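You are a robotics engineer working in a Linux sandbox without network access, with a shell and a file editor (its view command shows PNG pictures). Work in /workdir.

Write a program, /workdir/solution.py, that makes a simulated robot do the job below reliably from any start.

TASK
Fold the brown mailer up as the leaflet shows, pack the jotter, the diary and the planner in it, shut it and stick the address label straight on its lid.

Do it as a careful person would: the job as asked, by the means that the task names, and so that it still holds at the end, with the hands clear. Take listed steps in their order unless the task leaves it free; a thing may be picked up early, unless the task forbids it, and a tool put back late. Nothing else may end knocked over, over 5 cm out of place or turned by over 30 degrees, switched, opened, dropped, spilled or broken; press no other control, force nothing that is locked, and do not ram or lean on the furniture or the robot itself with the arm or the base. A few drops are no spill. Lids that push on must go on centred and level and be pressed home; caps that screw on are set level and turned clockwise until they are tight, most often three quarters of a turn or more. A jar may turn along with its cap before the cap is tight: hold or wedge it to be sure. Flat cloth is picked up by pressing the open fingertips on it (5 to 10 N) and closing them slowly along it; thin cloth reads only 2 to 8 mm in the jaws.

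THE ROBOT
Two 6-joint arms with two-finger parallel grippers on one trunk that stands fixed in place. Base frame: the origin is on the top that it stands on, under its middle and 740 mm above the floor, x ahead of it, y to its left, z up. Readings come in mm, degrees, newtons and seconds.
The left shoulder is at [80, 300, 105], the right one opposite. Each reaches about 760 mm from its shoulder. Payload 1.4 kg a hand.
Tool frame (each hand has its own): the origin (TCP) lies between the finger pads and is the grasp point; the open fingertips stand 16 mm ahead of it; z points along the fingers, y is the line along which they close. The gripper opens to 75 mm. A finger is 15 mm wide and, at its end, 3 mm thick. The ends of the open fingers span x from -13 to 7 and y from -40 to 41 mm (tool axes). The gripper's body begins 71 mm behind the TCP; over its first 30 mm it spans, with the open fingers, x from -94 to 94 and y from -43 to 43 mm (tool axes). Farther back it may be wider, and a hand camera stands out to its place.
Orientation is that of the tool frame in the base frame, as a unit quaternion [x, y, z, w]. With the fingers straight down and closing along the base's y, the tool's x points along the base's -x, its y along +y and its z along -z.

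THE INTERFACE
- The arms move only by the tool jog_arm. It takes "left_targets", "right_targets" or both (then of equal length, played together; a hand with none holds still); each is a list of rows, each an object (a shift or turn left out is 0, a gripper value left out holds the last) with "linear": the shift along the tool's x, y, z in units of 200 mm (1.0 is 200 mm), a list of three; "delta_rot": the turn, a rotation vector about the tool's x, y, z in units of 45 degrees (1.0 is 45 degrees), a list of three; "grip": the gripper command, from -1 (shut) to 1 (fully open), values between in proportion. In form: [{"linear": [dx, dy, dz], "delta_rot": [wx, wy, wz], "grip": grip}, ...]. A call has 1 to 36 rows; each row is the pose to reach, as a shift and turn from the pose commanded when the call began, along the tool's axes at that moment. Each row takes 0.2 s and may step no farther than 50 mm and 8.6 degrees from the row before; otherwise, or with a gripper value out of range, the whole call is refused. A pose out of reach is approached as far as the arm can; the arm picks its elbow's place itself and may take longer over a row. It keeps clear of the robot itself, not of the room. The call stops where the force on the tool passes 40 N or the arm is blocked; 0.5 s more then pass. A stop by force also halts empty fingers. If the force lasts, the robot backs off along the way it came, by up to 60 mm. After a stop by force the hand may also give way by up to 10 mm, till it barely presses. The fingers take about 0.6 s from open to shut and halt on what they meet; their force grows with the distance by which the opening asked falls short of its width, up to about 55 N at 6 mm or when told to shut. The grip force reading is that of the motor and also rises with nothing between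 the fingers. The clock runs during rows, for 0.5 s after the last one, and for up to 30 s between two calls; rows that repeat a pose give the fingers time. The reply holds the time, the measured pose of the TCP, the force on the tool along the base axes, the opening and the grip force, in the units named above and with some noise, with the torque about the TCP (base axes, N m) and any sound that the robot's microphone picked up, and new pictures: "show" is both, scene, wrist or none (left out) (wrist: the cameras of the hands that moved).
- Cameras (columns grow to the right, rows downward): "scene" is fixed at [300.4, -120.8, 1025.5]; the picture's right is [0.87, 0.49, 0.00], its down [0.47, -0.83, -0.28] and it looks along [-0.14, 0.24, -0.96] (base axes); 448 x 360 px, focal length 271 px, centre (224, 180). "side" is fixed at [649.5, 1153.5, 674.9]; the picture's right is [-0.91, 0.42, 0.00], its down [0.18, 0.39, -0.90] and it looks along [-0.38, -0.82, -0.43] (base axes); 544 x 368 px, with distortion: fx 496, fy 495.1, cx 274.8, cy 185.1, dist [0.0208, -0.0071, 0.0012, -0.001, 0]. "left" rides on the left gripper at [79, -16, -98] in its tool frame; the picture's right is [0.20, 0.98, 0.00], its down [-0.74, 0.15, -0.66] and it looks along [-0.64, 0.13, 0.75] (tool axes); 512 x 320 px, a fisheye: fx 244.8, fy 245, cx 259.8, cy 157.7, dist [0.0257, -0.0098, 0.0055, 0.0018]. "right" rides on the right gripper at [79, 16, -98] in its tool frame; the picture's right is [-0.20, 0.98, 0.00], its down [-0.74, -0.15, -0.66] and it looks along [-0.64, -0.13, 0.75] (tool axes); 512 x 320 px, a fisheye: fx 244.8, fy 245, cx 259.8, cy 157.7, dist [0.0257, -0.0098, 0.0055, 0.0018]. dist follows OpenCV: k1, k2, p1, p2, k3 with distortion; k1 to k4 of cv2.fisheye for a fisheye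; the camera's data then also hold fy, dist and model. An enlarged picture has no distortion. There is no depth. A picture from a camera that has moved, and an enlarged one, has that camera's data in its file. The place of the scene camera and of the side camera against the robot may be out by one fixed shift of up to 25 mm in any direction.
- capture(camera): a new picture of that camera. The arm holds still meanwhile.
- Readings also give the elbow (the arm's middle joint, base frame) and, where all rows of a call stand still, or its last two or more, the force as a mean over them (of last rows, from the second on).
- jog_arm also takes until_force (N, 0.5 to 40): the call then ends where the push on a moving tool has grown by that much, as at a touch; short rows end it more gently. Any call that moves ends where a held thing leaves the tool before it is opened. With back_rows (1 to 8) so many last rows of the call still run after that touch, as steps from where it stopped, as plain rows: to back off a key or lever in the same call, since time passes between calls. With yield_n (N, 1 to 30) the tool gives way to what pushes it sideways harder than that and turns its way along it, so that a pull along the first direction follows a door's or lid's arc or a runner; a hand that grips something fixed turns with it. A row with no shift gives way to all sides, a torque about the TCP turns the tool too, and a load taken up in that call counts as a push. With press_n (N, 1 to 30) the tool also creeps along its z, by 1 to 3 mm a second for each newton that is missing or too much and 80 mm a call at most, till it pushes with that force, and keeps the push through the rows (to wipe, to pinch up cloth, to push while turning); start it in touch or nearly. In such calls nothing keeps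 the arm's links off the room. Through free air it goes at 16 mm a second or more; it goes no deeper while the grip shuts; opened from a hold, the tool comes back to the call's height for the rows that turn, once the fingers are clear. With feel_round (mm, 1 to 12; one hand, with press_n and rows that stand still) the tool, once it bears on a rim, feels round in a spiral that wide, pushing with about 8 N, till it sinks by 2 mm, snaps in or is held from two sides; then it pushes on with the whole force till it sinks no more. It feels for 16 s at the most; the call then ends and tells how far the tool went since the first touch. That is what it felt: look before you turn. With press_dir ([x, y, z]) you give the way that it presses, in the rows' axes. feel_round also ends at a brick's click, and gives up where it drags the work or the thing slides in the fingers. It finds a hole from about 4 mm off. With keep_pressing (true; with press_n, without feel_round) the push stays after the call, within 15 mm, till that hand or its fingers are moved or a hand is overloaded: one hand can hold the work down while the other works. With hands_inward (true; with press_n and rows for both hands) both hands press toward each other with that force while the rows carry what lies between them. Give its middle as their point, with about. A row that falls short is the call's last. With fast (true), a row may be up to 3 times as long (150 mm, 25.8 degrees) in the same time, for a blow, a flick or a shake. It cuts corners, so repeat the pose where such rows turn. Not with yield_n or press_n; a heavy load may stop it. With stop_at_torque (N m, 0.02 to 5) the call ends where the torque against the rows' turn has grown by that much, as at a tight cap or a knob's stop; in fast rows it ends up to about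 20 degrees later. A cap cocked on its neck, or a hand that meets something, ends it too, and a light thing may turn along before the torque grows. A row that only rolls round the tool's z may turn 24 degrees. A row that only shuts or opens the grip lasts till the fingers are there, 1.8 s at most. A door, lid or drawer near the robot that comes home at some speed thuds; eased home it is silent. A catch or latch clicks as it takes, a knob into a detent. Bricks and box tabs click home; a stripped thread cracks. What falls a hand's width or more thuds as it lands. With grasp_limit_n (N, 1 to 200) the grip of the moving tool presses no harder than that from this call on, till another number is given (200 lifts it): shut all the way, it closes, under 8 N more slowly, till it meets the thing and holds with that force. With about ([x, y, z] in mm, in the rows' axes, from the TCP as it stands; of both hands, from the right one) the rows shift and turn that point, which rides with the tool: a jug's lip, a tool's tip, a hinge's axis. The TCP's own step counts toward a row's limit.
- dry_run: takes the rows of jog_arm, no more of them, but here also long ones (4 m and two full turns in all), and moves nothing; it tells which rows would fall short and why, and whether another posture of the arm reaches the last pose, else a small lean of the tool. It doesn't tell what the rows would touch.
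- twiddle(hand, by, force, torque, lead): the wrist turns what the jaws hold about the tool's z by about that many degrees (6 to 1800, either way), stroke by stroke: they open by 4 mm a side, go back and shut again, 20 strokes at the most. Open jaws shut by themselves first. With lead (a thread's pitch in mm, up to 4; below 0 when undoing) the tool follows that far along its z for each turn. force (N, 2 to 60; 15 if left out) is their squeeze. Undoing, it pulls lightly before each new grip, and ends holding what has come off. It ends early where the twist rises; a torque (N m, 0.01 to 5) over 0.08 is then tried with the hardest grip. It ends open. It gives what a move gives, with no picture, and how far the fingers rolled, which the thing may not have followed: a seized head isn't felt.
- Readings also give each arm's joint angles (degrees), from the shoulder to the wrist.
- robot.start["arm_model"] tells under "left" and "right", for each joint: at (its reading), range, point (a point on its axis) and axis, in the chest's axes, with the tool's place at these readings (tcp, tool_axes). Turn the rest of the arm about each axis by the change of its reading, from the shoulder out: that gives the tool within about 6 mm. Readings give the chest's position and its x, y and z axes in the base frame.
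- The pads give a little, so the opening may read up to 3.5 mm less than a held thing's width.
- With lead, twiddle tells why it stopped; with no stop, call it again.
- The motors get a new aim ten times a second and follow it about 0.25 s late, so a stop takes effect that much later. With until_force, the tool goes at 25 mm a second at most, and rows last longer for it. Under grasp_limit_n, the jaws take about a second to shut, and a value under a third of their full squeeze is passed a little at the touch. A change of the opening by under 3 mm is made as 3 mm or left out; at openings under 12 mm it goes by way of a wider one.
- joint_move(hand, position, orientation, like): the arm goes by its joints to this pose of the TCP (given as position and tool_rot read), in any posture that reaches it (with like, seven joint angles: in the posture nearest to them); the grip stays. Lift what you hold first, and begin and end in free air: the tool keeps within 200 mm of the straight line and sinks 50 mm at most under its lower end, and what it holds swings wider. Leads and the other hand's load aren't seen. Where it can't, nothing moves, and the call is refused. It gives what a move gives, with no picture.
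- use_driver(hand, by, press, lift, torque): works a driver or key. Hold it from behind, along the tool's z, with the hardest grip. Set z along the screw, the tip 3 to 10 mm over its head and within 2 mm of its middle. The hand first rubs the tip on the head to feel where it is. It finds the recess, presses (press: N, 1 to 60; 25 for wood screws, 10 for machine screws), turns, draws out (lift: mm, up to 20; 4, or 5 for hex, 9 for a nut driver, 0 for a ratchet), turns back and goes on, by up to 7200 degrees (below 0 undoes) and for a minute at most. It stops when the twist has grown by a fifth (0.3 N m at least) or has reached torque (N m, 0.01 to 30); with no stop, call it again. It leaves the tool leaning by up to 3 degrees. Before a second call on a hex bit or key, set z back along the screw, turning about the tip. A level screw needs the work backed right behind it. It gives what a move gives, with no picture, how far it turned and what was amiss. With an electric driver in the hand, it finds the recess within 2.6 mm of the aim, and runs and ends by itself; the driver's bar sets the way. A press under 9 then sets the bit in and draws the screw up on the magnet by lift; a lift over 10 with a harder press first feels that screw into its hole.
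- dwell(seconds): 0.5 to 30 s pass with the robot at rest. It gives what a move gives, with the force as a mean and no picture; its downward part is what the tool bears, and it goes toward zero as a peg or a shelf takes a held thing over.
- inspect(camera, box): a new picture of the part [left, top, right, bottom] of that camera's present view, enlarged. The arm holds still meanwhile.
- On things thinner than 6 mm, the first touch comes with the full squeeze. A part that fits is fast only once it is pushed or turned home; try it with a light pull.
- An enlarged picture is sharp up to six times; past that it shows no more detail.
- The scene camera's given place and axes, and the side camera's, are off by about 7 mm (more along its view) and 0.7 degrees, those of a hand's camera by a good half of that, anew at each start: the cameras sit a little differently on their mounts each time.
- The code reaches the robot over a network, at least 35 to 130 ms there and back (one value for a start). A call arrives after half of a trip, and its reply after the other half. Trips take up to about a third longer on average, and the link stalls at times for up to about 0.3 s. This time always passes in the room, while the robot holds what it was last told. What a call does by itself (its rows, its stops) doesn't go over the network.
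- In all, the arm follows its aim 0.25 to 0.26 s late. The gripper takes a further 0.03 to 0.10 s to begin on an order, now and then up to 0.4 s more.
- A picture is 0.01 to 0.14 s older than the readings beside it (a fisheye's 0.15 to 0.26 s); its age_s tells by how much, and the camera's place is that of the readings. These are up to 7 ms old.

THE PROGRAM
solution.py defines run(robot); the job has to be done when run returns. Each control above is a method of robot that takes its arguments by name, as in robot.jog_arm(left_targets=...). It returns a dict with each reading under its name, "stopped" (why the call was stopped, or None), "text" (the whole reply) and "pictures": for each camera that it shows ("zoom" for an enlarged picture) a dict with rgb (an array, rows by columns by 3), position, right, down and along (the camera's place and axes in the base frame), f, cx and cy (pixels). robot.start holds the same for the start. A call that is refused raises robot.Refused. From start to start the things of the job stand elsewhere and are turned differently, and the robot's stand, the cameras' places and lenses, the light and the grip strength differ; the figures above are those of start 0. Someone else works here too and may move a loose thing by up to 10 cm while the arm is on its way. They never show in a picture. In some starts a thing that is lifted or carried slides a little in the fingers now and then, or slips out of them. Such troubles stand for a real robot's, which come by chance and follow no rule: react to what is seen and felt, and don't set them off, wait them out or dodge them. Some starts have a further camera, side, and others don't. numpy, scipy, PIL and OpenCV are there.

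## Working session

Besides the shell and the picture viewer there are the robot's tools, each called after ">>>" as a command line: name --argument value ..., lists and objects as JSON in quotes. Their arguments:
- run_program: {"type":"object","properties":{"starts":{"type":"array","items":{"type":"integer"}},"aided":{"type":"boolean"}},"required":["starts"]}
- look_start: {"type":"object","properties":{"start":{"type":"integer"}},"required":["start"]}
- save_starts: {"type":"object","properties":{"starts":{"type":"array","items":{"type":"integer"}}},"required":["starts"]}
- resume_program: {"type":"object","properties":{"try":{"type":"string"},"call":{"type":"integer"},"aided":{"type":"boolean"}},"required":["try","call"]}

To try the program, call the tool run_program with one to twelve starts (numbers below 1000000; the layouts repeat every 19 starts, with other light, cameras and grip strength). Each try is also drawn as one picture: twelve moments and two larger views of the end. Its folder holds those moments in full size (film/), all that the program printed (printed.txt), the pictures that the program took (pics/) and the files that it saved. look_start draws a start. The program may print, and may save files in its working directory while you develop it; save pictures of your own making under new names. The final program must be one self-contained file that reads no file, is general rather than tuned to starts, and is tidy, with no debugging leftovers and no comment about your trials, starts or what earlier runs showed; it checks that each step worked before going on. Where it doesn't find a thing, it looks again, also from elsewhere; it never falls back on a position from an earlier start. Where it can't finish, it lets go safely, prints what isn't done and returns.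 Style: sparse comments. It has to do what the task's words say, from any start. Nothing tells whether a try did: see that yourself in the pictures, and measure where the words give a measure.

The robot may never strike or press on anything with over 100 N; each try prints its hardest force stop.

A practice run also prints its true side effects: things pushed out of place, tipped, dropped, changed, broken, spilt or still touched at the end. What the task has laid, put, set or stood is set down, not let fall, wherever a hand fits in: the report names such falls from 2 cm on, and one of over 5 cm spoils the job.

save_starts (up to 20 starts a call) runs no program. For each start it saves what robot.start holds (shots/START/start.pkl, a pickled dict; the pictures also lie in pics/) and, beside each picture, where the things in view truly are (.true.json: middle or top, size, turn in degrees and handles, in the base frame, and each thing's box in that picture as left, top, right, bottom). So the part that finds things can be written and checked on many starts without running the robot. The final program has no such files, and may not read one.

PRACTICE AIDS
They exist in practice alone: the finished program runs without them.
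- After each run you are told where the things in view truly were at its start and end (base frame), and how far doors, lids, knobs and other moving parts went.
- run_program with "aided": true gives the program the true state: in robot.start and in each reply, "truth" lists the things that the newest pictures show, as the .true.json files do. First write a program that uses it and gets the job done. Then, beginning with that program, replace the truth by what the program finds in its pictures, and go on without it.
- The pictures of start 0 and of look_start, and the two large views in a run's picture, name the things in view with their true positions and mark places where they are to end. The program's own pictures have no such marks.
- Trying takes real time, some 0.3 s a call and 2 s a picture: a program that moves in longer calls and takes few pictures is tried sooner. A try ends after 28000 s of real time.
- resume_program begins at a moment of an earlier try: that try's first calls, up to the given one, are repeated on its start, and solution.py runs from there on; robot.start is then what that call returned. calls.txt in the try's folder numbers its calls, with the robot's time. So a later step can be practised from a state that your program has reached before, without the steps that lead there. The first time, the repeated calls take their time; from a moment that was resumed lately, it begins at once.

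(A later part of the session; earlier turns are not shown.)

>>> run_program --starts '[38,50,45,46,56,52,41,48,40,43,47,51]' --aided true

```text
start 38: the program ran to its end; ended at 1429 s after 516 calls; force stops 0; side effects: none; picture: runs/081_start38/film.png
truly, at the start (base frame, mm): brown mailer middle [207.0, 160.0, 2.0], turned 93.0 degrees; jotter middle [252.0, -154.0, 8.0], turned 119.0 degrees; brown mailer inside top [203.0, 160.0, 3.0], turned 93.0 degrees; diary middle [135.0, -105.0, 8.0], turned 88.0 degrees; planner middle [26.0, -101.0, 8.0], turned 79.0 degrees; address label middle [49.0, 506.0, 75.0], turned 91.0 degrees; brown mailer right front ear middle [290.0, 286.0, 2.0], turned to -0.0 degrees (shut 90.0, open 0.0); brown mailer front wall middle [298.0, 165.0, 2.0], turned to 0.0 degrees (shut 90.0, open 0.0); spare roller middle [208.0, -300.0, 17.0], turned 90.0 degrees; brown mailer right outer wall middle [200.0, 291.0, 2.0], turned to -0.0 degrees (shut 90.0, open 0.0); brown mailer right wall top middle [198.0, 327.0, 2.0], turned to 0.0 degrees (shut 90.0, open 0.0); brown mailer right inner wall middle [196.0, 362.0, 2.0], turned to 0.0 degrees (shut 90.0, open 0.0); nylon spacer middle [148.0, -450.0, 122.0], turned 90.0 degrees; rubber roller middle [148.0, -450.0, 145.0], turned 90.0 degrees; worn roller middle [148.0, -450.0, 99.0], turned 90.0 degrees; nylon spacer middle [148.0, -450.0, 76.0], turned 90.0 degrees
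truly, at the end (base frame, mm): brown mailer middle [238.0, 98.0, 2.0], turned 148.0 degrees; jotter middle [234.0, 107.0, 11.0], turned 62.0 degrees; brown mailer inside top [235.0, 95.0, 3.0], turned 148.0 degrees; diary middle [239.0, 101.0, 26.0], turned -120.0 degrees; address label middle [238.0, 98.0, 66.0], turned -32.0 degrees; spare roller middle [208.0, -300.0, 17.0], turned 90.0 degrees; brown mailer left back ear middle [302.0, 21.0, 32.0], turned to 89.5 degrees (shut 90.0, open 0.0); brown mailer left wall top middle [319.0, 48.0, 67.0], turned to 82.7 degrees (shut 90.0, open 0.0); rubber roller middle [148.0, -450.0, 145.0], turned 90.0 degrees; nylon spacer middle [148.0, -450.0, 122.0], turned 90.0 degrees; brown mailer left outer wall middle [321.0, 46.0, 34.0], turned to 89.6 degrees (shut 90.0, open 0.0); worn roller middle [148.0, -450.0, 99.0], turned 90.0 degrees; brown mailer left inner wall middle [315.0, 50.0, 35.0], turned to 96.6 degrees (shut 90.0, open 0.0); nylon spacer middle [148.0, -450.0, 76.0], turned 90.0 degrees; brown mailer left lid wing middle [307.0, 55.0, 41.0], turned to 103.0 degrees (shut 90.0, open 0.0); rubber roller middle [148.0, -450.0, 53.0], turned 90.0 degrees
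truly, parts that move: brown mailer right front ear turns from 90 (shut) to 0 (open) degrees: -0 at the start, -30.1 to 160.5 on the way, 89.5 at the end; brown mailer front wall turns from 90 (shut) to 0 (open) degrees: 0 at the start, 0 to 148.9 on the way, 89.4 at the end; brown mailer right outer wall turns from 90 (shut) to 0 (open) degrees: -0 at the start, -0 to 90.5 on the way, 89.6 at the end; brown mailer right wall top turns from 90 (shut) to 0 (open) degrees: 0 at the start, 0 to 82.8 on the way, 82.8 at the end; brown mailer right inner wall turns from 90 (shut) to 0 (open) degrees: 0 at the start, 0 to 103.7 on the way, 96.6 at the end; brown mailer left inner wall turns from 90 (shut) to 0 (open) degrees: 0 at the start, 0 to 103.9 on the way, 96.6 at the end; brown mailer left wall top turns from 90 (shut) to 0 (open) degrees: 0 at the start, 0 to 82.8 on the way, 82.7 at the end; brown mailer back wall turns from 90 (shut) to 0 (open) degrees: -0 at the start, -0.8 to 148.3 on the way, 91 at the end

start 50: the program ran to its end; ended at 1416 s after 522 calls; force stops 0; side effects: none; picture: runs/081_start50/film.png
truly, at the start (base frame, mm): brown mailer middle [265.0, 202.0, 2.0], turned 98.0 degrees; jotter middle [298.0, -125.0, 8.0], turned 80.0 degrees; brown mailer inside top [261.0, 202.0, 3.0], turned 98.0 degrees; diary middle [114.0, -23.0, 8.0], turned 87.0 degrees; planner middle [146.0, -182.0, 8.0], turned 92.0 degrees; address label middle [141.0, 469.0, 75.0], turned 60.0 degrees; brown mailer right front ear middle [337.0, 335.0, 2.0], turned to -0.0 degrees (shut 90.0, open 0.0); brown mailer front wall middle [355.0, 215.0, 2.0], turned to 0.0 degrees (shut 90.0, open 0.0); spare roller middle [258.0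, -300.0, 17.0], turned 90.0 degrees; brown mailer right outer wall middle [246.0, 332.0, 2.0], turned to -0.0 degrees (shut 90.0, open 0.0); brown mailer right wall top middle [241.0, 368.0, 2.0], turned to 0.0 degrees (shut 90.0, open 0.0); brown mailer right inner wall middle [236.0, 402.0, 2.0], turned to 0.0 degrees (shut 90.0, open 0.0); brown mailer left front ear middle [371.0, 95.0, 2.0], turned to -0.0 degrees (shut 90.0, open 0.0); nylon spacer middle [198.0, -450.0, 122.0], turned 90.0 degrees; rubber roller middle [198.0, -450.0, 145.0], turned 90.0 degrees; worn roller middle [198.0, -450.0, 99.0], turned 90.0 degrees
truly, at the end (base frame, mm): brown mailer middle [220.0, 96.0, 2.0], turned 146.0 degrees; jotter middle [225.0, 100.0, 11.0], turned 58.0 degrees; brown mailer inside top [217.0, 92.0, 3.0], turned 146.0 degrees; diary middle [224.0, 102.0, 26.0], turned -123.0 degrees; planner middle [223.0, 106.0, 42.0], turned 53.0 degrees; address label middle [219.0, 95.0, 66.0], turned -36.0 degrees; spare roller middle [258.0, -300.0, 17.0], turned 90.0 degrees; spindle nut middle [198.0, -450.0, 191.0], turned 90.0 degrees; bronze bush middle [198.0, -450.0, 178.0], turned 90.0 degrees; steel collar middle [198.0, -450.0, 167.0], turned 90.0 degrees; rubber roller middle [198.0, -450.0, 145.0], turned 90.0 degrees; nylon spacer middle [198.0, -450.0, 122.0], turned 90.0 degrees; worn roller middle [198.0, -450.0, 99.0], turned 90.0 degrees; nylon spacer middle [198.0, -450.0, 76.0], turned 90.0 degrees; rubber roller middle [198.0, -450.0, 53.0], turned 90.0 degrees; brown mailer left wall top middle [299.0, 43.0, 67.0], turned to 81.9 degrees (shut 90.0, open 0.0)
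truly, parts that move: brown mailer right front ear turns from 90 (shut) to 0 (open) degrees: -0 at the start, -28 to 164.8 on the way, 89.5 at the end; brown mailer front wall turns from 90 (shut) to 0 (open) degrees: 0 at the start, 0 to 148.4 on the way, 89.3 at the end; brown mailer right outer wall turns from 90 (shut) to 0 (open) degrees: -0 at the start, -0 to 90.6 on the way, 89.6 at the end; brown mailer right wall top turns from 90 (shut) to 0 (open) degrees: 0 at the start, 0 to 82.9 on the way, 82.8 at the end; brown mailer right inner wall turns from 90 (shut) to 0 (open) degrees: 0 at the start, 0 to 111.8 on the way, 96.5 at the end; brown mailer left front ear turns from 90 (shut) to 0 (open) degrees: -0 at the start, -28 to 163.7 on the way, 89.5 at the end; brown mailer back wall turns from 90 (shut) to 0 (open) degrees: -0 at the start, -1.1 to 148.4 on the way, 91.1 at the end; brown mailer left outer wall turns from 90 (shut) to 0 (open) degrees: -0 at the start, -0 to 90.8 on the way, 89.6 at the end

start 45: the program ran to its end; ended at 1362 s after 505 calls; force stops 0; side effects: none; picture: runs/081_start45/film.png
truly, at the start (base frame, mm): brown mailer middle [288.0, 221.0, 2.0], turned 89.0 degrees; jotter middle [296.0, -102.0, 8.0], turned 99.0 degrees; brown mailer inside top [284.0, 221.0, 3.0], turned 89.0 degrees; diary middle [126.0, 10.0, 8.0], turned 69.0 degrees; planner middle [162.0, -106.0, 8.0], turned 127.0 degrees; address label middle [135.0, 531.0, 75.0], turned 84.0 degrees; brown mailer right front ear middle [379.0, 341.0, 2.0], turned to -0.0 degrees (shut 90.0, open 0.0); brown mailer front wall middle [379.0, 219.0, 2.0], turned to -0.0 degrees (shut 90.0, open 0.0); brown mailer right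 outer wall middle [289.0, 352.0, 2.0], turned to -0.0 degrees (shut 90.0, open 0.0); brown mailer right wall top middle [290.0, 388.0, 2.0], turned to 0.0 degrees (shut 90.0, open 0.0); spare roller middle [258.0, -300.0, 17.0], turned 90.0 degrees; brown mailer right inner wall middle [291.0, 423.0, 2.0], turned to 0.0 degrees (shut 90.0, open 0.0); brown mailer left front ear middle [376.0, 98.0, 2.0], turned to -0.0 degrees (shut 90.0, open 0.0); brown mailer right back ear middle [199.0, 343.0, 2.0], turned to 0.0 degrees (shut 90.0, open 0.0); brown mailer back wall middle [196.0, 222.0, 2.0], turned to -0.0 degrees (shut 90.0, open 0.0); brown mailer left outer wall middle [286.0, 90.0, 2.0], turned to -0.0 degrees (shut 90.0, open 0.0)
truly, at the end (base frame, mm): brown mailer middle [217.0, 78.0, 2.0], turned 133.0 degrees; jotter middle [222.0, 78.0, 11.0], turned 47.0 degrees; brown mailer inside top [214.0, 75.0, 3.0], turned 133.0 degrees; diary middle [219.0, 83.0, 26.0], turned 46.0 degrees; planner middle [218.0, 81.0, 42.0], turned 44.0 degrees; address label middle [217.0, 85.0, 66.0], turned -45.0 degrees; spare roller middle [258.0, -300.0, 17.0], turned 90.0 degrees; brown mailer left wall top middle [282.0, 8.0, 67.0], turned to 79.6 degrees (shut 90.0, open 0.0); brown mailer left outer wall middle [285.0, 6.0, 34.0], turned to 89.7 degrees (shut 90.0, open 0.0); brown mailer left back ear middle [259.0, -14.0, 32.0], turned to 89.5 degrees (shut 90.0, open 0.0); brown mailer left inner wall middle [280.0, 11.0, 36.0], turned to 99.6 degrees (shut 90.0, open 0.0); brown mailer left front ear middle [306.0, 31.0, 33.0], turned to 89.5 degrees (shut 90.0, open 0.0); brown mailer left lid wing middle [272.0, 18.0, 41.0], turned to 103.0 degrees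 (shut 90.0, open 0.0); label feeder middle [92.0, 536.0, 38.0], turned 84.0 degrees
truly, parts that move: brown mailer right front ear turns from 90 (shut) to 0 (open) degrees: -0 at the start, -39.6 to 162.4 on the way, 89.5 at the end; brown mailer front wall turns from 90 (shut) to 0 (open) degrees: -0 at the start, -0 to 151.1 on the way, 89.4 at the end; brown mailer right outer wall turns from 90 (shut) to 0 (open) degrees: -0 at the start, -0 to 90.6 on the way, 89.7 at the end; brown mailer right wall top turns from 90 (shut) to 0 (open) degrees: 0 at the start, 0 to 80.4 on the way, 80.3 at the end; brown mailer right inner wall turns from 90 (shut) to 0 (open) degrees: 0 at the start, 0 to 111.8 on the way, 99 at the end; brown mailer left front ear turns from 90 (shut) to 0 (open) degrees: -0 at the start, -39.6 to 161.4 on the way, 89.5 at the end; brown mailer right back ear turns from 90 (shut) to 0 (open) degrees: 0 at the start, -13.6 to 167.5 on the way, 89.5 at the end; brown mailer back wall turns from 90 (shut) to 0 (open) degrees: -0 at the start, -1.4 to 148.1 on the way, 91 at the end

start 46: the program ran to its end; ended at 1507 s after 534 calls; force stops 0; side effects: none; picture: runs/081_start46/film.png
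truly, at the start (base frame, mm): brown mailer middle [193.0, 184.0, 2.0], turned 98.0 degrees; jotter middle [260.0, -97.0, 8.0], turned 101.0 degrees; brown mailer inside top [189.0, 184.0, 3.0], turned 98.0 degrees; diary middle [144.0, -147.0, 8.0], turned 116.0 degrees; planner middle [15.0, -160.0, 8.0], turned 57.0 degrees; address label middle [156.0, 511.0, 75.0], turned 91.0 degrees; brown mailer right front ear middle [265.0, 317.0, 2.0], turned to -0.0 degrees (shut 90.0, open 0.0); brown mailer front wall middle [283.0, 197.0, 2.0], turned to 0.0 degrees (shut 90.0, open 0.0); spare roller middle [208.0, -300.0, 17.0], turned 90.0 degrees; brown mailer right outer wall middle [175.0, 314.0, 2.0], turned to -0.0 degrees (shut 90.0, open 0.0); brown mailer right wall top middle [170.0, 350.0, 2.0], turned to 0.0 degrees (shut 90.0, open 0.0); brown mailer left front ear middle [299.0, 77.0, 2.0], turned to -0.0 degrees (shut 90.0, open 0.0); brown mailer right inner wall middle [165.0, 385.0, 2.0], turned to 0.0 degrees (shut 90.0, open 0.0); nylon spacer middle [148.0, -450.0, 122.0], turned 90.0 degrees; rubber roller middle [148.0, -450.0, 145.0], turned 90.0 degrees; worn roller middle [148.0, -450.0, 99.0], turned 90.0 degrees
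truly, at the end (base frame, mm): brown mailer middle [228.0, 96.0, 2.0], turned 148.0 degrees; jotter middle [235.0, 99.0, 11.0], turned -121.0 degrees; brown mailer inside top [226.0, 92.0, 3.0], turned 148.0 degrees; diary middle [233.0, 100.0, 26.0], turned 58.0 degrees; planner middle [234.0, 97.0, 42.0], turned -122.0 degrees; address label middle [229.0, 95.0, 66.0], turned -34.0 degrees; spare roller middle [208.0, -300.0, 17.0], turned 90.0 degrees; rubber roller middle [148.0, -450.0, 145.0], turned 90.0 degrees; nylon spacer middle [148.0, -450.0, 122.0], turned 90.0 degrees; brown mailer left wall top middle [309.0, 45.0, 67.0], turned to 80.7 degrees (shut 90.0, open 0.0); brown mailer left back ear middle [292.0, 18.0, 32.0], turned to 89.5 degrees (shut 90.0, open 0.0); label feeder middle [114.0, 511.0, 38.0], turned 91.0 degrees; worn roller middle [148.0, -450.0, 99.0], turned 90.0 degrees; brown mailer left outer wall middle [312.0, 43.0, 34.0], turned to 89.6 degrees (shut 90.0, open 0.0); nylon spacer middle [148.0, -450.0, 76.0], turned 90.0 degrees; brown mailer left inner wall middle [306.0, 47.0, 36.0], turned to 98.6 degrees (shut 90.0, open 0.0)
truly, parts that move: brown mailer right front ear turns from 90 (shut) to 0 (open) degrees: -0 at the start, -33.2 to 160.5 on the way, 89.5 at the end; brown mailer front wall turns from 90 (shut) to 0 (open) degrees: 0 at the start, 0 to 149.5 on the way, 89.4 at the end; brown mailer right outer wall turns from 90 (shut) to 0 (open) degrees: -0 at the start, -0 to 90.6 on the way, 89.6 at the end; brown mailer right wall top turns from 90 (shut) to 0 (open) degrees: 0 at the start, 0 to 81.9 on the way, 81.9 at the end; brown mailer left front ear turns from 90 (shut) to 0 (open) degrees: -0 at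 the start, -33.2 to 165.6 on the way, 89.5 at the end; brown mailer right inner wall turns from 90 (shut) to 0 (open) degrees: 0 at the start, 0 to 106.7 on the way, 97.4 at the end; brown mailer left inner wall turns from 90 (shut) to 0 (open) degrees: 0 at the start, 0 to 104.1 on the way, 98.6 at the end; brown mailer left wall top turns from 90 (shut) to 0 (open) degrees: 0 at the start, -0.1 to 80.7 on the way, 80.7 at the end

start 56: the program ran to its end; ended at 1372 s after 509 calls; force stops 0; side effects: none; picture: runs/081_start56/film.png
truly, at the start (base frame, mm): brown mailer middle [234.0, 171.0, 2.0], turned 86.0 degrees; jotter middle [255.0, -159.0, 8.0], turned 106.0 degrees; brown mailer inside top [230.0, 171.0, 3.0], turned 86.0 degrees; diary middle [142.0, -140.0, 8.0], turned 112.0 degrees; planner middle [30.0, -107.0, 8.0], turned 93.0 degrees; address label middle [65.0, 536.0, 75.0], turned 104.0 degrees; brown mailer right front ear middle [332.0, 286.0, 2.0], turned to -0.0 degrees (shut 90.0, open 0.0); brown mailer front wall middle [325.0, 165.0, 2.0], turned to 0.0 degrees (shut 90.0, open 0.0); brown mailer right outer wall middle [242.0, 302.0, 2.0], turned to -0.0 degrees (shut 90.0, open 0.0); brown mailer right wall top middle [245.0, 338.0, 2.0], turned to 0.0 degrees (shut 90.0, open 0.0); brown mailer right inner wall middle [247.0, 373.0, 2.0], turned to 0.0 degrees (shut 90.0, open 0.0); spare roller middle [208.0, -300.0, 17.0], turned 90.0 degrees; brown mailer right back ear middle [152.0, 298.0, 2.0], turned to 0.0 degrees (shut 90.0, open 0.0); nylon spacer middle [148.0, -450.0, 122.0], turned 90.0 degrees; rubber roller middle [148.0, -450.0, 145.0], turned 90.0 degrees; worn roller middle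 [148.0, -450.0, 99.0], turned 90.0 degrees
truly, at the end (base frame, mm): brown mailer middle [219.0, 96.0, 2.0], turned 152.0 degrees; jotter middle [221.0, 100.0, 11.0], turned 64.0 degrees; brown mailer inside top [217.0, 92.0, 3.0], turned 152.0 degrees; diary middle [217.0, 100.0, 26.0], turned 62.0 degrees; planner middle [221.0, 95.0, 42.0], turned -117.0 degrees; address label middle [65.0, 536.0, 75.0], turned 104.0 degrees; spare roller middle [208.0, -300.0, 17.0], turned 90.0 degrees; brown mailer left back ear middle [288.0, 23.0, 32.0], turned to 89.6 degrees (shut 90.0, open 0.0); steel collar middle [148.0, -450.0, 167.0], turned 90.0 degrees; brown mailer left wall top middle [303.0, 52.0, 67.0], turned to 82.0 degrees (shut 90.0, open 0.0); rubber roller middle [148.0, -450.0, 145.0], turned 90.0 degrees; nylon spacer middle [148.0, -450.0, 122.0], turned 90.0 degrees; worn roller middle [148.0, -450.0, 99.0], turned 90.0 degrees; brown mailer left outer wall middle [306.0, 50.0, 34.0], turned to 89.6 degrees (shut 90.0, open 0.0); brown mailer left inner wall middle [300.0, 53.0, 35.0], turned to 97.3 degrees (shut 90.0, open 0.0); nylon spacer middle [148.0, -450.0, 76.0], turned 90.0 degrees
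truly, parts that move: brown mailer right front ear turns from 90 (shut) to 0 (open) degrees: -0 at the start, -30.3 to 164.6 on the way, 89.5 at the end; brown mailer front wall turns from 90 (shut) to 0 (open) degrees: 0 at the start, 0 to 148.9 on the way, 89.4 at the end; brown mailer right outer wall turns from 90 (shut) to 0 (open) degrees: -0 at the start, -0 to 90.5 on the way, 89.6 at the end; brown mailer right wall top turns from 90 (shut) to 0 (open) degrees: 0 at the start, 0 to 81.5 on the way, 81.2 at the end; brown mailer right inner wall turns from 90 (shut) to 0 (open) degrees: 0 at the start, 0 to 110.9 on the way, 98.1 at the end; brown mailer right back ear turns from 90 (shut) to 0 (open) degrees: 0 at the start, -14.3 to 158.7 on the way, 89.5 at the end; brown mailer left inner wall turns from 90 (shut) to 0 (open) degrees: 0 at the start, 0 to 99.9 on the way, 97.3 at the end; brown mailer left front ear turns from 90 (shut) to 0 (open) degrees: -0 at the start, -30.3 to 164.7 on the way, 89.5 at the end
EXC

start 52: the program ran to its end; ended at 1373 s after 512 calls; force stops 0; side effects: none; picture: runs/081_start52/film.png
truly, at the start (base frame, mm): brown mailer middle [283.0, 122.0, 2.0], turned 88.0 degrees; jotter middle [299.0, -169.0, 8.0], turned 81.0 degrees; brown mailer inside top [279.0, 122.0, 3.0], turned 88.0 degrees; diary middle [191.0, -157.0, 8.0], turned 87.0 degrees; planner middle [39.0, -104.0, 8.0], turned 64.0 degrees; address label middle [192.0, 459.0, 75.0], turned 118.0 degrees; brown mailer right front ear middle [378.0, 239.0, 2.0], turned to -0.0 degrees (shut 90.0, open 0.0); brown mailer right wall top middle [289.0, 288.0, 2.0], turned to 0.0 degrees (shut 90.0, open 0.0); brown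 mailer right inner wall middle [291.0, 324.0, 2.0], turned to 0.0 degrees (shut 90.0, open 0.0); brown mailer right outer wall middle [288.0, 252.0, 2.0], turned to -0.0 degrees (shut 90.0, open 0.0); spare roller middle [258.0, -350.0, 17.0], turned 90.0 degrees; brown mailer front wall middle [374.0, 118.0, 2.0], turned to 0.0 degrees (shut 90.0, open 0.0); brown mailer right back ear middle [197.0, 246.0, 2.0], turned to 0.0 degrees (shut 90.0, open 0.0); brown mailer left inner wall middle [274.0, -80.0, 2.0], turned to 0.0 degrees (shut 90.0, open 0.0); spindle nut middle [198.0, -500.0, 191.0], turned 90.0 degrees; rubber roller middle [198.0, -500.0, 53.0], turned 90.0 degrees
truly, at the end (base frame, mm): brown mailer middle [223.0, 98.0, 2.0], turned 151.0 degrees; jotter middle [225.0, 103.0, 11.0], turned 63.0 degrees; brown mailer inside top [221.0, 94.0, 3.0], turned 151.0 degrees; diary middle [229.0, 98.0, 26.0], turned -118.0 degrees; planner middle [228.0, 98.0, 42.0], turned -119.0 degrees; address label middle [224.0, 94.0, 66.0], turned -31.0 degrees; spare roller middle [258.0, -350.0, 17.0], turned 90.0 degrees; label feeder middle [154.0, 439.0, 38.0], turned 118.0 degrees; spindle nut middle [198.0, -500.0, 191.0], turned 90.0 degrees; worn roller middle [198.0, -500.0, 99.0], turned 90.0 degrees; brown mailer left back ear middle [291.0, 24.0, 32.0], turned to 89.5 degrees (shut 90.0, open 0.0); brown mailer left wall top middle [307.0, 52.0, 67.0], turned to 79.0 degrees (shut 90.0, open 0.0); rubber roller middle [198.0, -500.0, 53.0], turned 90.0 degrees; brown mailer left outer wall middle [310.0, 51.0, 34.0], turned to 89.7 degrees (shut 90.0, open 0.0); brown mailer left inner wall middle [303.0, 54.0, 36.0], turned to 100.2 degrees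 (shut 90.0, open 0.0); brown mailer left lid wing middle [295.0, 58.0, 41.0], turned to 103.0 degrees (shut 90.0, open 0.0)
truly, parts that move: brown mailer right front ear turns from 90 (shut) to 0 (open) degrees: -0 at the start, -34.1 to 162.7 on the way, 89.5 at the end; brown mailer right wall top turns from 90 (shut) to 0 (open) degrees: 0 at the start, 0 to 88.6 on the way, 86.7 at the end; brown mailer right inner wall turns from 90 (shut) to 0 (open) degrees: 0 at the start, 0 to 110.8 on the way, 92.7 at the end; brown mailer right outer wall turns from 90 (shut) to 0 (open) degrees: -0 at the start, -0 to 90.6 on the way, 89.6 at the end; brown mailer front wall turns from 90 (shut) to 0 (open) degrees: 0 at the start, 0 to 149.7 on the way, 89.3 at the end; brown mailer right back ear turns from 90 (shut) to 0 (open) degrees: 0 at the start, -14.2 to 162.7 on the way, 89.5 at the end; brown mailer left inner wall turns from 90 (shut) to 0 (open) degrees: 0 at the start, 0 to 106.8 on the way, 100.2 at the end; brown mailer left wall top turns from 90 (shut) to 0 (open) degrees: 0 at the start, 0 to 80.1 on the way, 79 at the end

start 41: the program ran to its end; ended at 1402 s after 520 calls; force stops 0; side effects: none; picture: runs/081_start41/film.png
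truly, at the start (base frame, mm): brown mailer middle [256.0, 107.0, 2.0], turned 91.0 degrees; jotter middle [296.0, -214.0, 8.0], turned 100.0 degrees; brown mailer inside top [252.0, 107.0, 3.0], turned 91.0 degrees; diary middle [177.0, -162.0, 8.0], turned 73.0 degrees; planner middle [56.0, -124.0, 8.0], turned 72.0 degrees; address label middle [224.0, 481.0, 75.0], turned 107.0 degrees; brown mailer right front ear middle [344.0, 229.0, 2.0], turned to -0.0 degrees (shut 90.0, open 0.0); spare roller middle [258.0, -350.0, 17.0], turned 90.0 degrees; brown mailer right inner wall middle [253.0, 309.0, 2.0], turned to 0.0 degrees (shut 90.0, open 0.0); brown mailer right wall top middle [254.0, 274.0, 2.0], turned to 0.0 degrees (shut 90.0, open 0.0); brown mailer right outer wall middle [254.0, 238.0, 2.0], turned to -0.0 degrees (shut 90.0, open 0.0); brown mailer front wall middle [347.0, 108.0, 2.0], turned to 0.0 degrees (shut 90.0, open 0.0); brown mailer right back ear middle [164.0, 226.0, 2.0], turned to 0.0 degrees (shut 90.0, open 0.0); brown mailer left inner wall middle [259.0, -95.0, 2.0], turned to 0.0 degrees (shut 90.0, open 0.0); nylon spacer middle [198.0, -500.0, 122.0], turned 90.0 degrees; rubber roller middle [198.0, -500.0, 145.0], turned 90.0 degrees
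truly, at the end (base frame, mm): brown mailer middle [228.0, 99.0, 2.0], turned 149.0 degrees; jotter middle [230.0, 103.0, 11.0], turned 59.0 degrees; brown mailer inside top [226.0, 95.0, 3.0], turned 149.0 degrees; diary middle [234.0, 104.0, 26.0], turned -120.0 degrees; planner middle [228.0, 104.0, 42.0], turned 59.0 degrees; address label middle [232.0, 100.0, 66.0], turned -30.0 degrees; spare roller middle [258.0, -350.0, 17.0], turned 90.0 degrees; label feeder middle [183.0, 469.0, 38.0], turned 107.0 degrees; bronze bush middle [198.0, -500.0, 178.0], turned 90.0 degrees; steel collar middle [198.0, -500.0, 167.0], turned 90.0 degrees; rubber roller middle [198.0, -500.0, 145.0], turned 90.0 degrees; nylon spacer middle [198.0, -500.0, 122.0], turned 90.0 degrees; worn roller middle [198.0, -500.0, 99.0], turned 90.0 degrees; brown mailer left back ear middle [293.0, 22.0, 32.0], turned to 89.5 degrees (shut 90.0, open 0.0); brown mailer left wall top middle [310.0, 50.0, 67.0], turned to 85.2 degrees (shut 90.0, open 0.0); nylon spacer middle [198.0, -500.0, 76.0], turned 90.0 degrees
truly, parts that move: brown mailer right front ear turns from 90 (shut) to 0 (open) degrees: -0 at the start, -30.8 to 160.8 on the way, 89.5 at the end; brown mailer right inner wall turns from 90 (shut) to 0 (open) degrees: 0 at the start, 0 to 102.8 on the way, 96 at the end; brown mailer right wall top turns from 90 (shut) to 0 (open) degrees: 0 at the start, 0 to 83.3 on the way, 83.3 at the end; brown mailer right outer wall turns from 90 (shut) to 0 (open) degrees: -0 at the start, -0 to 90.6 on the way, 89.6 at the end; brown mailer front wall turns from 90 (shut) to 0 (open) degrees: 0 at the start, 0 to 149 on the way, 89.3 at the end; brown mailer right back ear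 turns from 90 (shut) to 0 (open) degrees: 0 at the start, -14.2 to 164.8 on the way, 89.5 at the end; brown mailer left inner wall turns from 90 (shut) to 0 (open) degrees: 0 at the start, 0 to 111.9 on the way, 94.1 at the end; brown mailer left wall top turns from 90 (shut) to 0 (open) degrees: 0 at the start, -0.1 to 87.2 on the way, 85.2 at the end

start 48: the program ran to its end; ended at 1437 s after 515 calls; force stops 0; side effects: none; picture: runs/081_start48/film.png
truly, at the start (base frame, mm): brown mailer middle [219.0, 213.0, 2.0], turned 93.0 degrees; jotter middle [268.0, -135.0, 8.0], turned 68.0 degrees; brown mailer inside top [215.0, 213.0, 3.0], turned 93.0 degrees; diary middle [149.0, -94.0, 8.0], turned 77.0 degrees; planner middle [39.0, -91.0, 8.0], turned 91.0 degrees; address label middle [281.0, 514.0, 75.0], turned 90.0 degrees; brown mailer right front ear middle [302.0, 339.0, 2.0], turned to -0.0 degrees (shut 90.0, open 0.0); brown mailer front wall middle [310.0, 218.0, 2.0], turned to 0.0 degrees (shut 90.0, open 0.0); spare roller middle [208.0, -300.0, 17.0], turned 90.0 degrees; brown mailer right outer wall middle [211.0, 344.0, 2.0], turned to -0.0 degrees (shut 90.0, open 0.0); brown mailer right wall top middle [209.0, 380.0, 2.0], turned to 0.0 degrees (shut 90.0, open 0.0); brown mailer left front ear middle [316.0, 97.0, 2.0], turned to -0.0 degrees (shut 90.0, open 0.0); brown mailer right inner wall middle [207.0, 415.0, 2.0], turned to 0.0 degrees (shut 90.0, open 0.0); label feeder middle [238.0, 514.0, 38.0], turned 90.0 degrees; rubber roller middle [148.0, -450.0, 145.0], turned 90.0 degrees; worn roller middle [148.0, -450.0, 99.0], turned 90.0 degrees
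truly, at the end (base frame, mm): brown mailer middle [231.0, 98.0, 2.0], turned 152.0 degrees; jotter middle [239.0, 102.0, 11.0], turned -115.0 degrees; brown mailer inside top [229.0, 94.0, 3.0], turned 152.0 degrees; diary middle [230.0, 101.0, 26.0], turned 64.0 degrees; planner middle [233.0, 99.0, 42.0], turned 62.0 degrees; address label middle [228.0, 96.0, 66.0], turned -27.0 degrees; label feeder middle [238.0, 514.0, 38.0], turned 90.0 degrees; spare roller middle [208.0, -300.0, 17.0], turned 90.0 degrees; brown mailer left back ear middle [300.0, 24.0, 32.0], turned to 89.5 degrees (shut 90.0, open 0.0); brown mailer left wall top middle [315.0, 53.0, 67.0], turned to 80.3 degrees (shut 90.0, open 0.0); rubber roller middle [148.0, -450.0, 145.0], turned 90.0 degrees; brown mailer left outer wall middle [318.0, 51.0, 34.0], turned to 89.7 degrees (shut 90.0, open 0.0); worn roller middle [148.0, -450.0, 99.0], turned 90.0 degrees; brown mailer left inner wall middle [312.0, 54.0, 36.0], turned to 99.0 degrees (shut 90.0, open 0.0); brown mailer left lid wing middle [303.0, 58.0, 41.0], turned to 103.0 degrees (shut 90.0, open 0.0); rubber roller middle [148.0, -450.0, 53.0], turned 90.0 degrees
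truly, parts that move: brown mailer right front ear turns from 90 (shut) to 0 (open) degrees: -0 at the start, -29 to 163.7 on the way, 89.5 at the end; brown mailer front wall turns from 90 (shut) to 0 (open) degrees: 0 at the start, 0 to 148.6 on the way, 89.4 at the end; brown mailer right outer wall turns from 90 (shut) to 0 (open) degrees: -0 at the start, -0 to 90.6 on the way, 89.6 at the end; brown mailer right wall top turns from 90 (shut) to 0 (open) degrees: 0 at the start, 0 to 81.3 on the way, 81.3 at the end; brown mailer left front ear turns from 90 (shut) to 0 (open) degrees: -0 at the start, -29 to 165.1 on the way, 89.5 at the end; brown mailer right inner wall turns from 90 (shut) to 0 (open) degrees: 0 at the start, 0 to 110.8 on the way, 98 at the end; brown mailer left inner wall turns from 90 (shut) to 0 (open) degrees: 0 at the start, 0 to 111 on the way, 99 at the end; brown mailer left outer wall turns from 90 (shut) to 0 (open) degrees: -0 at the start, -0 to 90.8 on the way, 89.7 at the end

start 40: the program ran to its end; ended at 1439 s after 522 calls; force stops 0; side effects: none; picture: runs/081_start40/film.png
truly, at the start (base frame, mm): brown mailer middle [249.0, 128.0, 2.0], turned 118.0 degrees; jotter middle [296.0, -147.0, 8.0], turned 74.0 degrees; brown mailer inside top [246.0, 127.0, 3.0], turned 118.0 degrees; diary middle [179.0, -147.0, 8.0], turned 99.0 degrees; planner middle [71.0, -163.0, 8.0], turned 81.0 degrees; address label middle [236.0, 465.0, 75.0], turned 100.0 degrees; brown mailer right front ear middle [272.0, 278.0, 2.0], turned to -0.0 degrees (shut 90.0, open 0.0); brown mailer front wall middle [330.0, 171.0, 2.0], turned to 0.0 degrees (shut 90.0, open 0.0); spare roller middle [258.0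, -350.0, 17.0], turned 90.0 degrees; brown mailer right outer wall middle [188.0, 244.0, 2.0], turned to -0.0 degrees (shut 90.0, open 0.0); brown mailer right wall top middle [171.0, 276.0, 2.0], turned to 0.0 degrees (shut 90.0, open 0.0); brown mailer left front ear middle [385.0, 63.0, 2.0], turned to -0.0 degrees (shut 90.0, open 0.0); brown mailer right inner wall middle [155.0, 307.0, 2.0], turned to 0.0 degrees (shut 90.0, open 0.0); label feeder middle [194.0, 458.0, 38.0], turned 100.0 degrees; brown mailer left inner wall middle [343.0, -50.0, 2.0], turned to 0.0 degrees (shut 90.0, open 0.0); rubber roller middle [198.0, -500.0, 145.0], turned 90.0 degrees
truly, at the end (base frame, mm): brown mailer middle [236.0, 96.0, 2.0], turned 147.0 degrees; jotter middle [238.0, 98.0, 11.0], turned 61.0 degrees; brown mailer inside top [234.0, 93.0, 3.0], turned 147.0 degrees; diary middle [237.0, 98.0, 26.0], turned 57.0 degrees; planner middle [240.0, 98.0, 42.0], turned 58.0 degrees; address label middle [238.0, 99.0, 66.0], turned -33.0 degrees; spare roller middle [258.0, -350.0, 17.0], turned 90.0 degrees; label feeder middle [194.0, 458.0, 38.0], turned 100.0 degrees; spindle nut middle [198.0, -500.0, 191.0], turned 90.0 degrees; bronze bush middle [198.0, -500.0, 178.0], turned 90.0 degrees; steel collar middle [198.0, -500.0, 167.0], turned 90.0 degrees; rubber roller middle [198.0, -500.0, 145.0], turned 90.0 degrees; worn roller middle [198.0, -500.0, 99.0], turned 90.0 degrees; nylon spacer middle [198.0, -500.0, 76.0], turned 90.0 degrees; rubber roller middle [198.0, -500.0, 53.0], turned 90.0 degrees; brown mailer left back ear middle [298.0, 18.0, 32.0], turned to 89.5 degrees (shut 90.0, open 0.0)
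truly, parts that move: brown mailer right front ear turns from 90 (shut) to 0 (open) degrees: -0 at the start, -36.4 to 163 on the way, 89.6 at the end; brown mailer front wall turns from 90 (shut) to 0 (open) degrees: 0 at the start, 0 to 150.3 on the way, 89.3 at the end; brown mailer right outer wall turns from 90 (shut) to 0 (open) degrees: -0 at the start, -0.1 to 90.6 on the way, 89.6 at the end; brown mailer right wall top turns from 90 (shut) to 0 (open) degrees: 0 at the start, 0 to 80.6 on the way, 80.6 at the end; brown mailer left front ear turns from 90 (shut) to 0 (open) degrees: -0 at the start, -36.4 to 164.4 on the way, 89.5 at the end; brown mailer right inner wall turns from 90 (shut) to 0 (open) degrees: 0 at the start, 0 to 110.5 on the way, 98.7 at the end; brown mailer left inner wall turns from 90 (shut) to 0 (open) degrees: 0 at the start, 0 to 99 on the way, 96.4 at the end; brown mailer left wall top turns from 90 (shut) to 0 (open) degrees: 0 at the start, -0.1 to 82.9 on the way, 82.9 at the end

start 43: the program ran to its end; ended at 1392 s after 523 calls; force stops 0; side effects: none; picture: runs/081_start43/film.png
truly, at the start (base frame, mm): brown mailer middle [212.0, 170.0, 2.0], turned 85.0 degrees; jotter middle [317.0, -94.0, 8.0], turned 109.0 degrees; brown mailer inside top [208.0, 170.0, 3.0], turned 85.0 degrees; diary middle [195.0, -138.0, 8.0], turned 87.0 degrees; planner middle [74.0, -103.0, 8.0], turned 85.0 degrees; address label middle [176.0, 510.0, 75.0], turned 111.0 degrees; brown mailer right front ear middle [313.0, 283.0, 2.0], turned to -0.0 degrees (shut 90.0, open 0.0); spare roller middle [258.0, -300.0, 17.0], turned 90.0 degrees; brown mailer front wall middle [303.0, 162.0, 2.0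], turned to 0.0 degrees (shut 90.0, open 0.0); brown mailer right outer wall middle [224.0, 300.0, 2.0], turned to -0.0 degrees (shut 90.0, open 0.0); brown mailer right wall top middle [227.0, 336.0, 2.0], turned to 0.0 degrees (shut 90.0, open 0.0); brown mailer right inner wall middle [230.0, 371.0, 2.0], turned to 0.0 degrees (shut 90.0, open 0.0); rubber roller middle [198.0, -450.0, 145.0], turned 90.0 degrees; worn roller middle [198.0, -450.0, 99.0], turned 90.0 degrees; steel collar middle [198.0, -450.0, 167.0], turned 90.0 degrees; bronze bush middle [198.0, -450.0, 178.0], turned 90.0 degrees
truly, at the end (base frame, mm): brown mailer middle [229.0, 93.0, 2.0], turned 151.0 degrees; jotter middle [230.0, 97.0, 11.0], turned 61.0 degrees; brown mailer inside top [227.0, 90.0, 3.0], turned 151.0 degrees; diary middle [227.0, 98.0, 26.0], turned 62.0 degrees; planner middle [231.0, 99.0, 42.0], turned 60.0 degrees; address label middle [230.0, 96.0, 66.0], turned -27.0 degrees; spare roller middle [258.0, -300.0, 17.0], turned 90.0 degrees; spindle nut middle [198.0, -450.0, 191.0], turned 90.0 degrees; bronze bush middle [198.0, -450.0, 178.0], turned 90.0 degrees; steel collar middle [198.0, -450.0, 167.0], turned 90.0 degrees; rubber roller middle [198.0, -450.0, 145.0], turned 90.0 degrees; worn roller middle [198.0, -450.0, 99.0], turned 90.0 degrees; rubber roller middle [198.0, -450.0, 53.0], turned 90.0 degrees; label feeder middle [136.0, 495.0, 38.0], turned 111.0 degrees; brown mailer left back ear middle [297.0, 19.0, 32.0], turned to 89.5 degrees (shut 90.0, open 0.0); brown mailer left wall top middle [312.0, 47.0, 67.0], turned to 81.0 degrees (shut 90.0, open 0.0)
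truly, parts that move: brown mailer right front ear turns from 90 (shut) to 0 (open) degrees: -0 at the start, -28 to 159.1 on the way, 89.5 at the end; brown mailer front wall turns from 90 (shut) to 0 (open) degrees: 0 at the start, 0 to 148.4 on the way, 89.3 at the end; brown mailer right outer wall turns from 90 (shut) to 0 (open) degrees: -0 at the start, -0 to 90.5 on the way, 89.6 at the end; brown mailer right wall top turns from 90 (shut) to 0 (open) degrees: 0 at the start, 0 to 80.8 on the way, 80.8 at the end; brown mailer right inner wall turns from 90 (shut) to 0 (open) degrees: 0 at the start, 0 to 111.5 on the way, 98.5 at the end; brown mailer left inner wall turns from 90 (shut) to 0 (open) degrees: 0 at the start, 0 to 104.2 on the way, 98.2 at the end; brown mailer left front ear turns from 90 (shut) to 0 (open) degrees: -0 at the start, -28 to 162.8 on the way, 89.5 at the end; brown mailer left outer wall turns from 90 (shut) to 0 (open) degrees: -0 at the start, -0 to 90.8 on the way, 89.6 at the end

start 47: the program ran to its end; ended at 520 s after 216 calls; force stops 0; side effects: none; picture: runs/081_start47/film.png
truly, at the start (base frame, mm): brown mailer middle [257.0, 202.0, 2.0], turned 94.0 degrees; jotter middle [284.0, -107.0, 8.0], turned 90.0 degrees; brown mailer inside top [253.0, 202.0, 3.0], turned 94.0 degrees; diary middle [173.0, -138.0, 8.0], turned 80.0 degrees; planner middle [7.0, -160.0, 8.0], turned 92.0 degrees; address label middle [253.0, 509.0, 75.0], turned 85.0 degrees; brown mailer right front ear middle [338.0, 330.0, 2.0], turned to -0.0 degrees (shut 90.0, open 0.0); brown mailer front wall middle [348.0, 209.0, 2.0], turned to -0.0 degrees (shut 90.0, open 0.0); brown mailer right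 outer wall middle [247.0, 333.0, 2.0], turned to -0.0 degrees (shut 90.0, open 0.0); brown mailer right wall top middle [244.0, 369.0, 2.0], turned to 0.0 degrees (shut 90.0, open 0.0); spare roller middle [208.0, -300.0, 17.0], turned 90.0 degrees; brown mailer right inner wall middle [241.0, 404.0, 2.0], turned to 0.0 degrees (shut 90.0, open 0.0); brown mailer left front ear middle [357.0, 89.0, 2.0], turned to -0.0 degrees (shut 90.0, open 0.0); brown mailer right back ear middle [158.0, 316.0, 2.0], turned to 0.0 degrees (shut 90.0, open 0.0); brown mailer back wall middle [166.0, 195.0, 2.0], turned to -0.0 degrees (shut 90.0, open 0.0); brown mailer left outer wall middle [267.0, 72.0, 2.0], turned to -0.0 degrees (shut 90.0, open 0.0)
truly, at the end (base frame, mm): brown mailer middle [257.0, 202.0, 2.0], turned 94.0 degrees; jotter middle [300.0, -217.0, 8.0], turned 1.0 degrees; brown mailer inside top [253.0, 202.0, 3.0], turned 94.0 degrees; diary middle [301.0, -324.0, 8.0], turned 0.0 degrees; planner middle [7.0, -160.0, 8.0], turned 92.0 degrees; address label middle [253.0, 509.0, 75.0], turned 85.0 degrees; label feeder middle [210.0, 513.0, 38.0], turned 85.0 degrees; brown mailer right front ear middle [338.0, 330.0, 2.0], turned to -0.0 degrees (shut 90.0, open 0.0); brown mailer right inner wall middle [241.0, 404.0, 2.0], turned to 0.0 degrees (shut 90.0, open 0.0); brown mailer right wall top middle [244.0, 369.0, 2.0], turned to 0.0 degrees (shut 90.0, open 0.0); spare roller middle [208.0, -300.0, 17.0], turned 90.0 degrees; brown mailer right outer wall middle [247.0, 333.0, 2.0], turned to -0.0 degrees (shut 90.0, open 0.0); spindle nut middle [148.0, -450.0, 191.0], turned 90.0 degrees; bronze bush middle [148.0, -450.0, 178.0], turned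 90.0 degrees; steel collar middle [148.0, -450.0, 167.0], turned 90.0 degrees; rubber roller middle [148.0, -450.0, 145.0], turned 90.0 degrees
truly, parts that move: brown mailer right front ear turns from 90 (shut) to 0 (open) degrees: -0 at the start, -0 to -0 on the way, -0 at the end; brown mailer front wall turns from 90 (shut) to 0 (open) degrees: -0 at the start, -0 to -0 on the way, -0 at the end; brown mailer right outer wall turns from 90 (shut) to 0 (open) degrees: -0 at the start, -0 to -0 on the way, -0 at the end; brown mailer right wall top turns from 90 (shut) to 0 (open) degrees: 0 at the start, 0 to 0 on the way, 0 at the end; brown mailer right inner wall turns from 90 (shut) to 0 (open) degrees: 0 at the start, 0 to 0 on the way, 0 at the end; brown mailer left front ear turns from 90 (shut) to 0 (open) degrees: -0 at the start, -0 to -0 on the way, -0 at the end; brown mailer right back ear turns from 90 (shut) to 0 (open) degrees: 0 at the start, 0 to 0 on the way, 0 at the end; brown mailer back wall turns from 90 (shut) to 0 (open) degrees: -0 at the start, -0 to -0 on the way, -0 at the end
EXC

start 51: the program ran to its end; ended at 1418 s after 519 calls; force stops 0; side effects: none; picture: runs/081_start51/film.png
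truly, at the start (base frame, mm): brown mailer middle [225.0, 146.0, 2.0], turned 63.0 degrees; jotter middle [309.0, -163.0, 8.0], turned 114.0 degrees; brown mailer inside top [222.0, 148.0, 3.0], turned 63.0 degrees; diary middle [193.0, -162.0, 8.0], turned 112.0 degrees; planner middle [48.0, -132.0, 8.0], turned 107.0 degrees; address label middle [215.0, 479.0, 75.0], turned 105.0 degrees; brown mailer right inner wall middle [316.0, 327.0, 2.0], turned to 0.0 degrees (shut 90.0, open 0.0); brown mailer right front ear middle [360.0, 214.0, 2.0], turned to -0.0 degrees (shut 90.0, open 0.0); brown mailer right wall top middle [300.0, 295.0, 2.0], turned to 0.0 degrees (shut 90.0, open 0.0); brown mailer right outer wall middle [284.0, 263.0, 2.0], turned to -0.0 degrees (shut 90.0, open 0.0); spare roller middle [258.0, -350.0, 17.0], turned 90.0 degrees; brown mailer right back ear middle [199.0, 295.0, 2.0], turned to 0.0 degrees (shut 90.0, open 0.0); brown mailer front wall middle [307.0, 105.0, 2.0], turned to 0.0 degrees (shut 90.0, open 0.0); rubber roller middle [198.0, -500.0, 145.0], turned 90.0 degrees; worn roller middle [198.0, -500.0, 99.0], turned 90.0 degrees; steel collar middle [198.0, -500.0, 167.0], turned 90.0 degrees
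truly, at the end (base frame, mm): brown mailer middle [225.0, 95.0, 2.0], turned 148.0 degrees; jotter middle [228.0, 100.0, 11.0], turned 60.0 degrees; brown mailer inside top [222.0, 92.0, 3.0], turned 148.0 degrees; diary middle [226.0, 100.0, 26.0], turned 59.0 degrees; planner middle [230.0, 96.0, 42.0], turned -121.0 degrees; address label middle [223.0, 102.0, 66.0], turned -28.0 degrees; spare roller middle [258.0, -350.0, 17.0], turned 90.0 degrees; label feeder middle [174.0, 469.0, 38.0], turned 105.0 degrees; spindle nut middle [198.0, -500.0, 191.0], turned 90.0 degrees; bronze bush middle [198.0, -500.0, 178.0], turned 90.0 degrees; steel collar middle [198.0, -500.0, 167.0], turned 90.0 degrees; rubber roller middle [198.0, -500.0, 145.0], turned 90.0 degrees; worn roller middle [198.0, -500.0, 99.0], turned 90.0 degrees; nylon spacer middle [198.0, -500.0, 76.0], turned 90.0 degrees; brown mailer left back ear middle [288.0, 18.0, 32.0], turned to 89.5 degrees (shut 90.0, open 0.0); brown mailer left wall top middle [305.0, 45.0, 67.0], turned to 80.3 degrees (shut 90.0, open 0.0)
truly, parts that move: brown mailer right inner wall turns from 90 (shut) to 0 (open) degrees: 0 at the start, 0 to 108.3 on the way, 97.6 at the end; brown mailer right front ear turns from 90 (shut) to 0 (open) degrees: -0 at the start, -29.8 to 162.1 on the way, 89.5 at the end; brown mailer right wall top turns from 90 (shut) to 0 (open) degrees: 0 at the start, -0.1 to 81.7 on the way, 81.7 at the end; brown mailer right outer wall turns from 90 (shut) to 0 (open) degrees: -0 at the start, -0 to 90.6 on the way, 89.6 at the end; brown mailer right back ear turns from 90 (shut) to 0 (open) degrees: 0 at the start, -13.8 to 164.2 on the way, 89.5 at the end; brown mailer front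 wall turns from 90 (shut) to 0 (open) degrees: 0 at the start, 0 to 148.8 on the way, 89.3 at the end; brown mailer left front ear turns from 90 (shut) to 0 (open) degrees: -0 at the start, -29.8 to 161.2 on the way, 89.5 at the end; brown mailer left outer wall turns from 90 (shut) to 0 (open) degrees: -0 at the start, -0.1 to 90.6 on the way, 89.7 at the end
```

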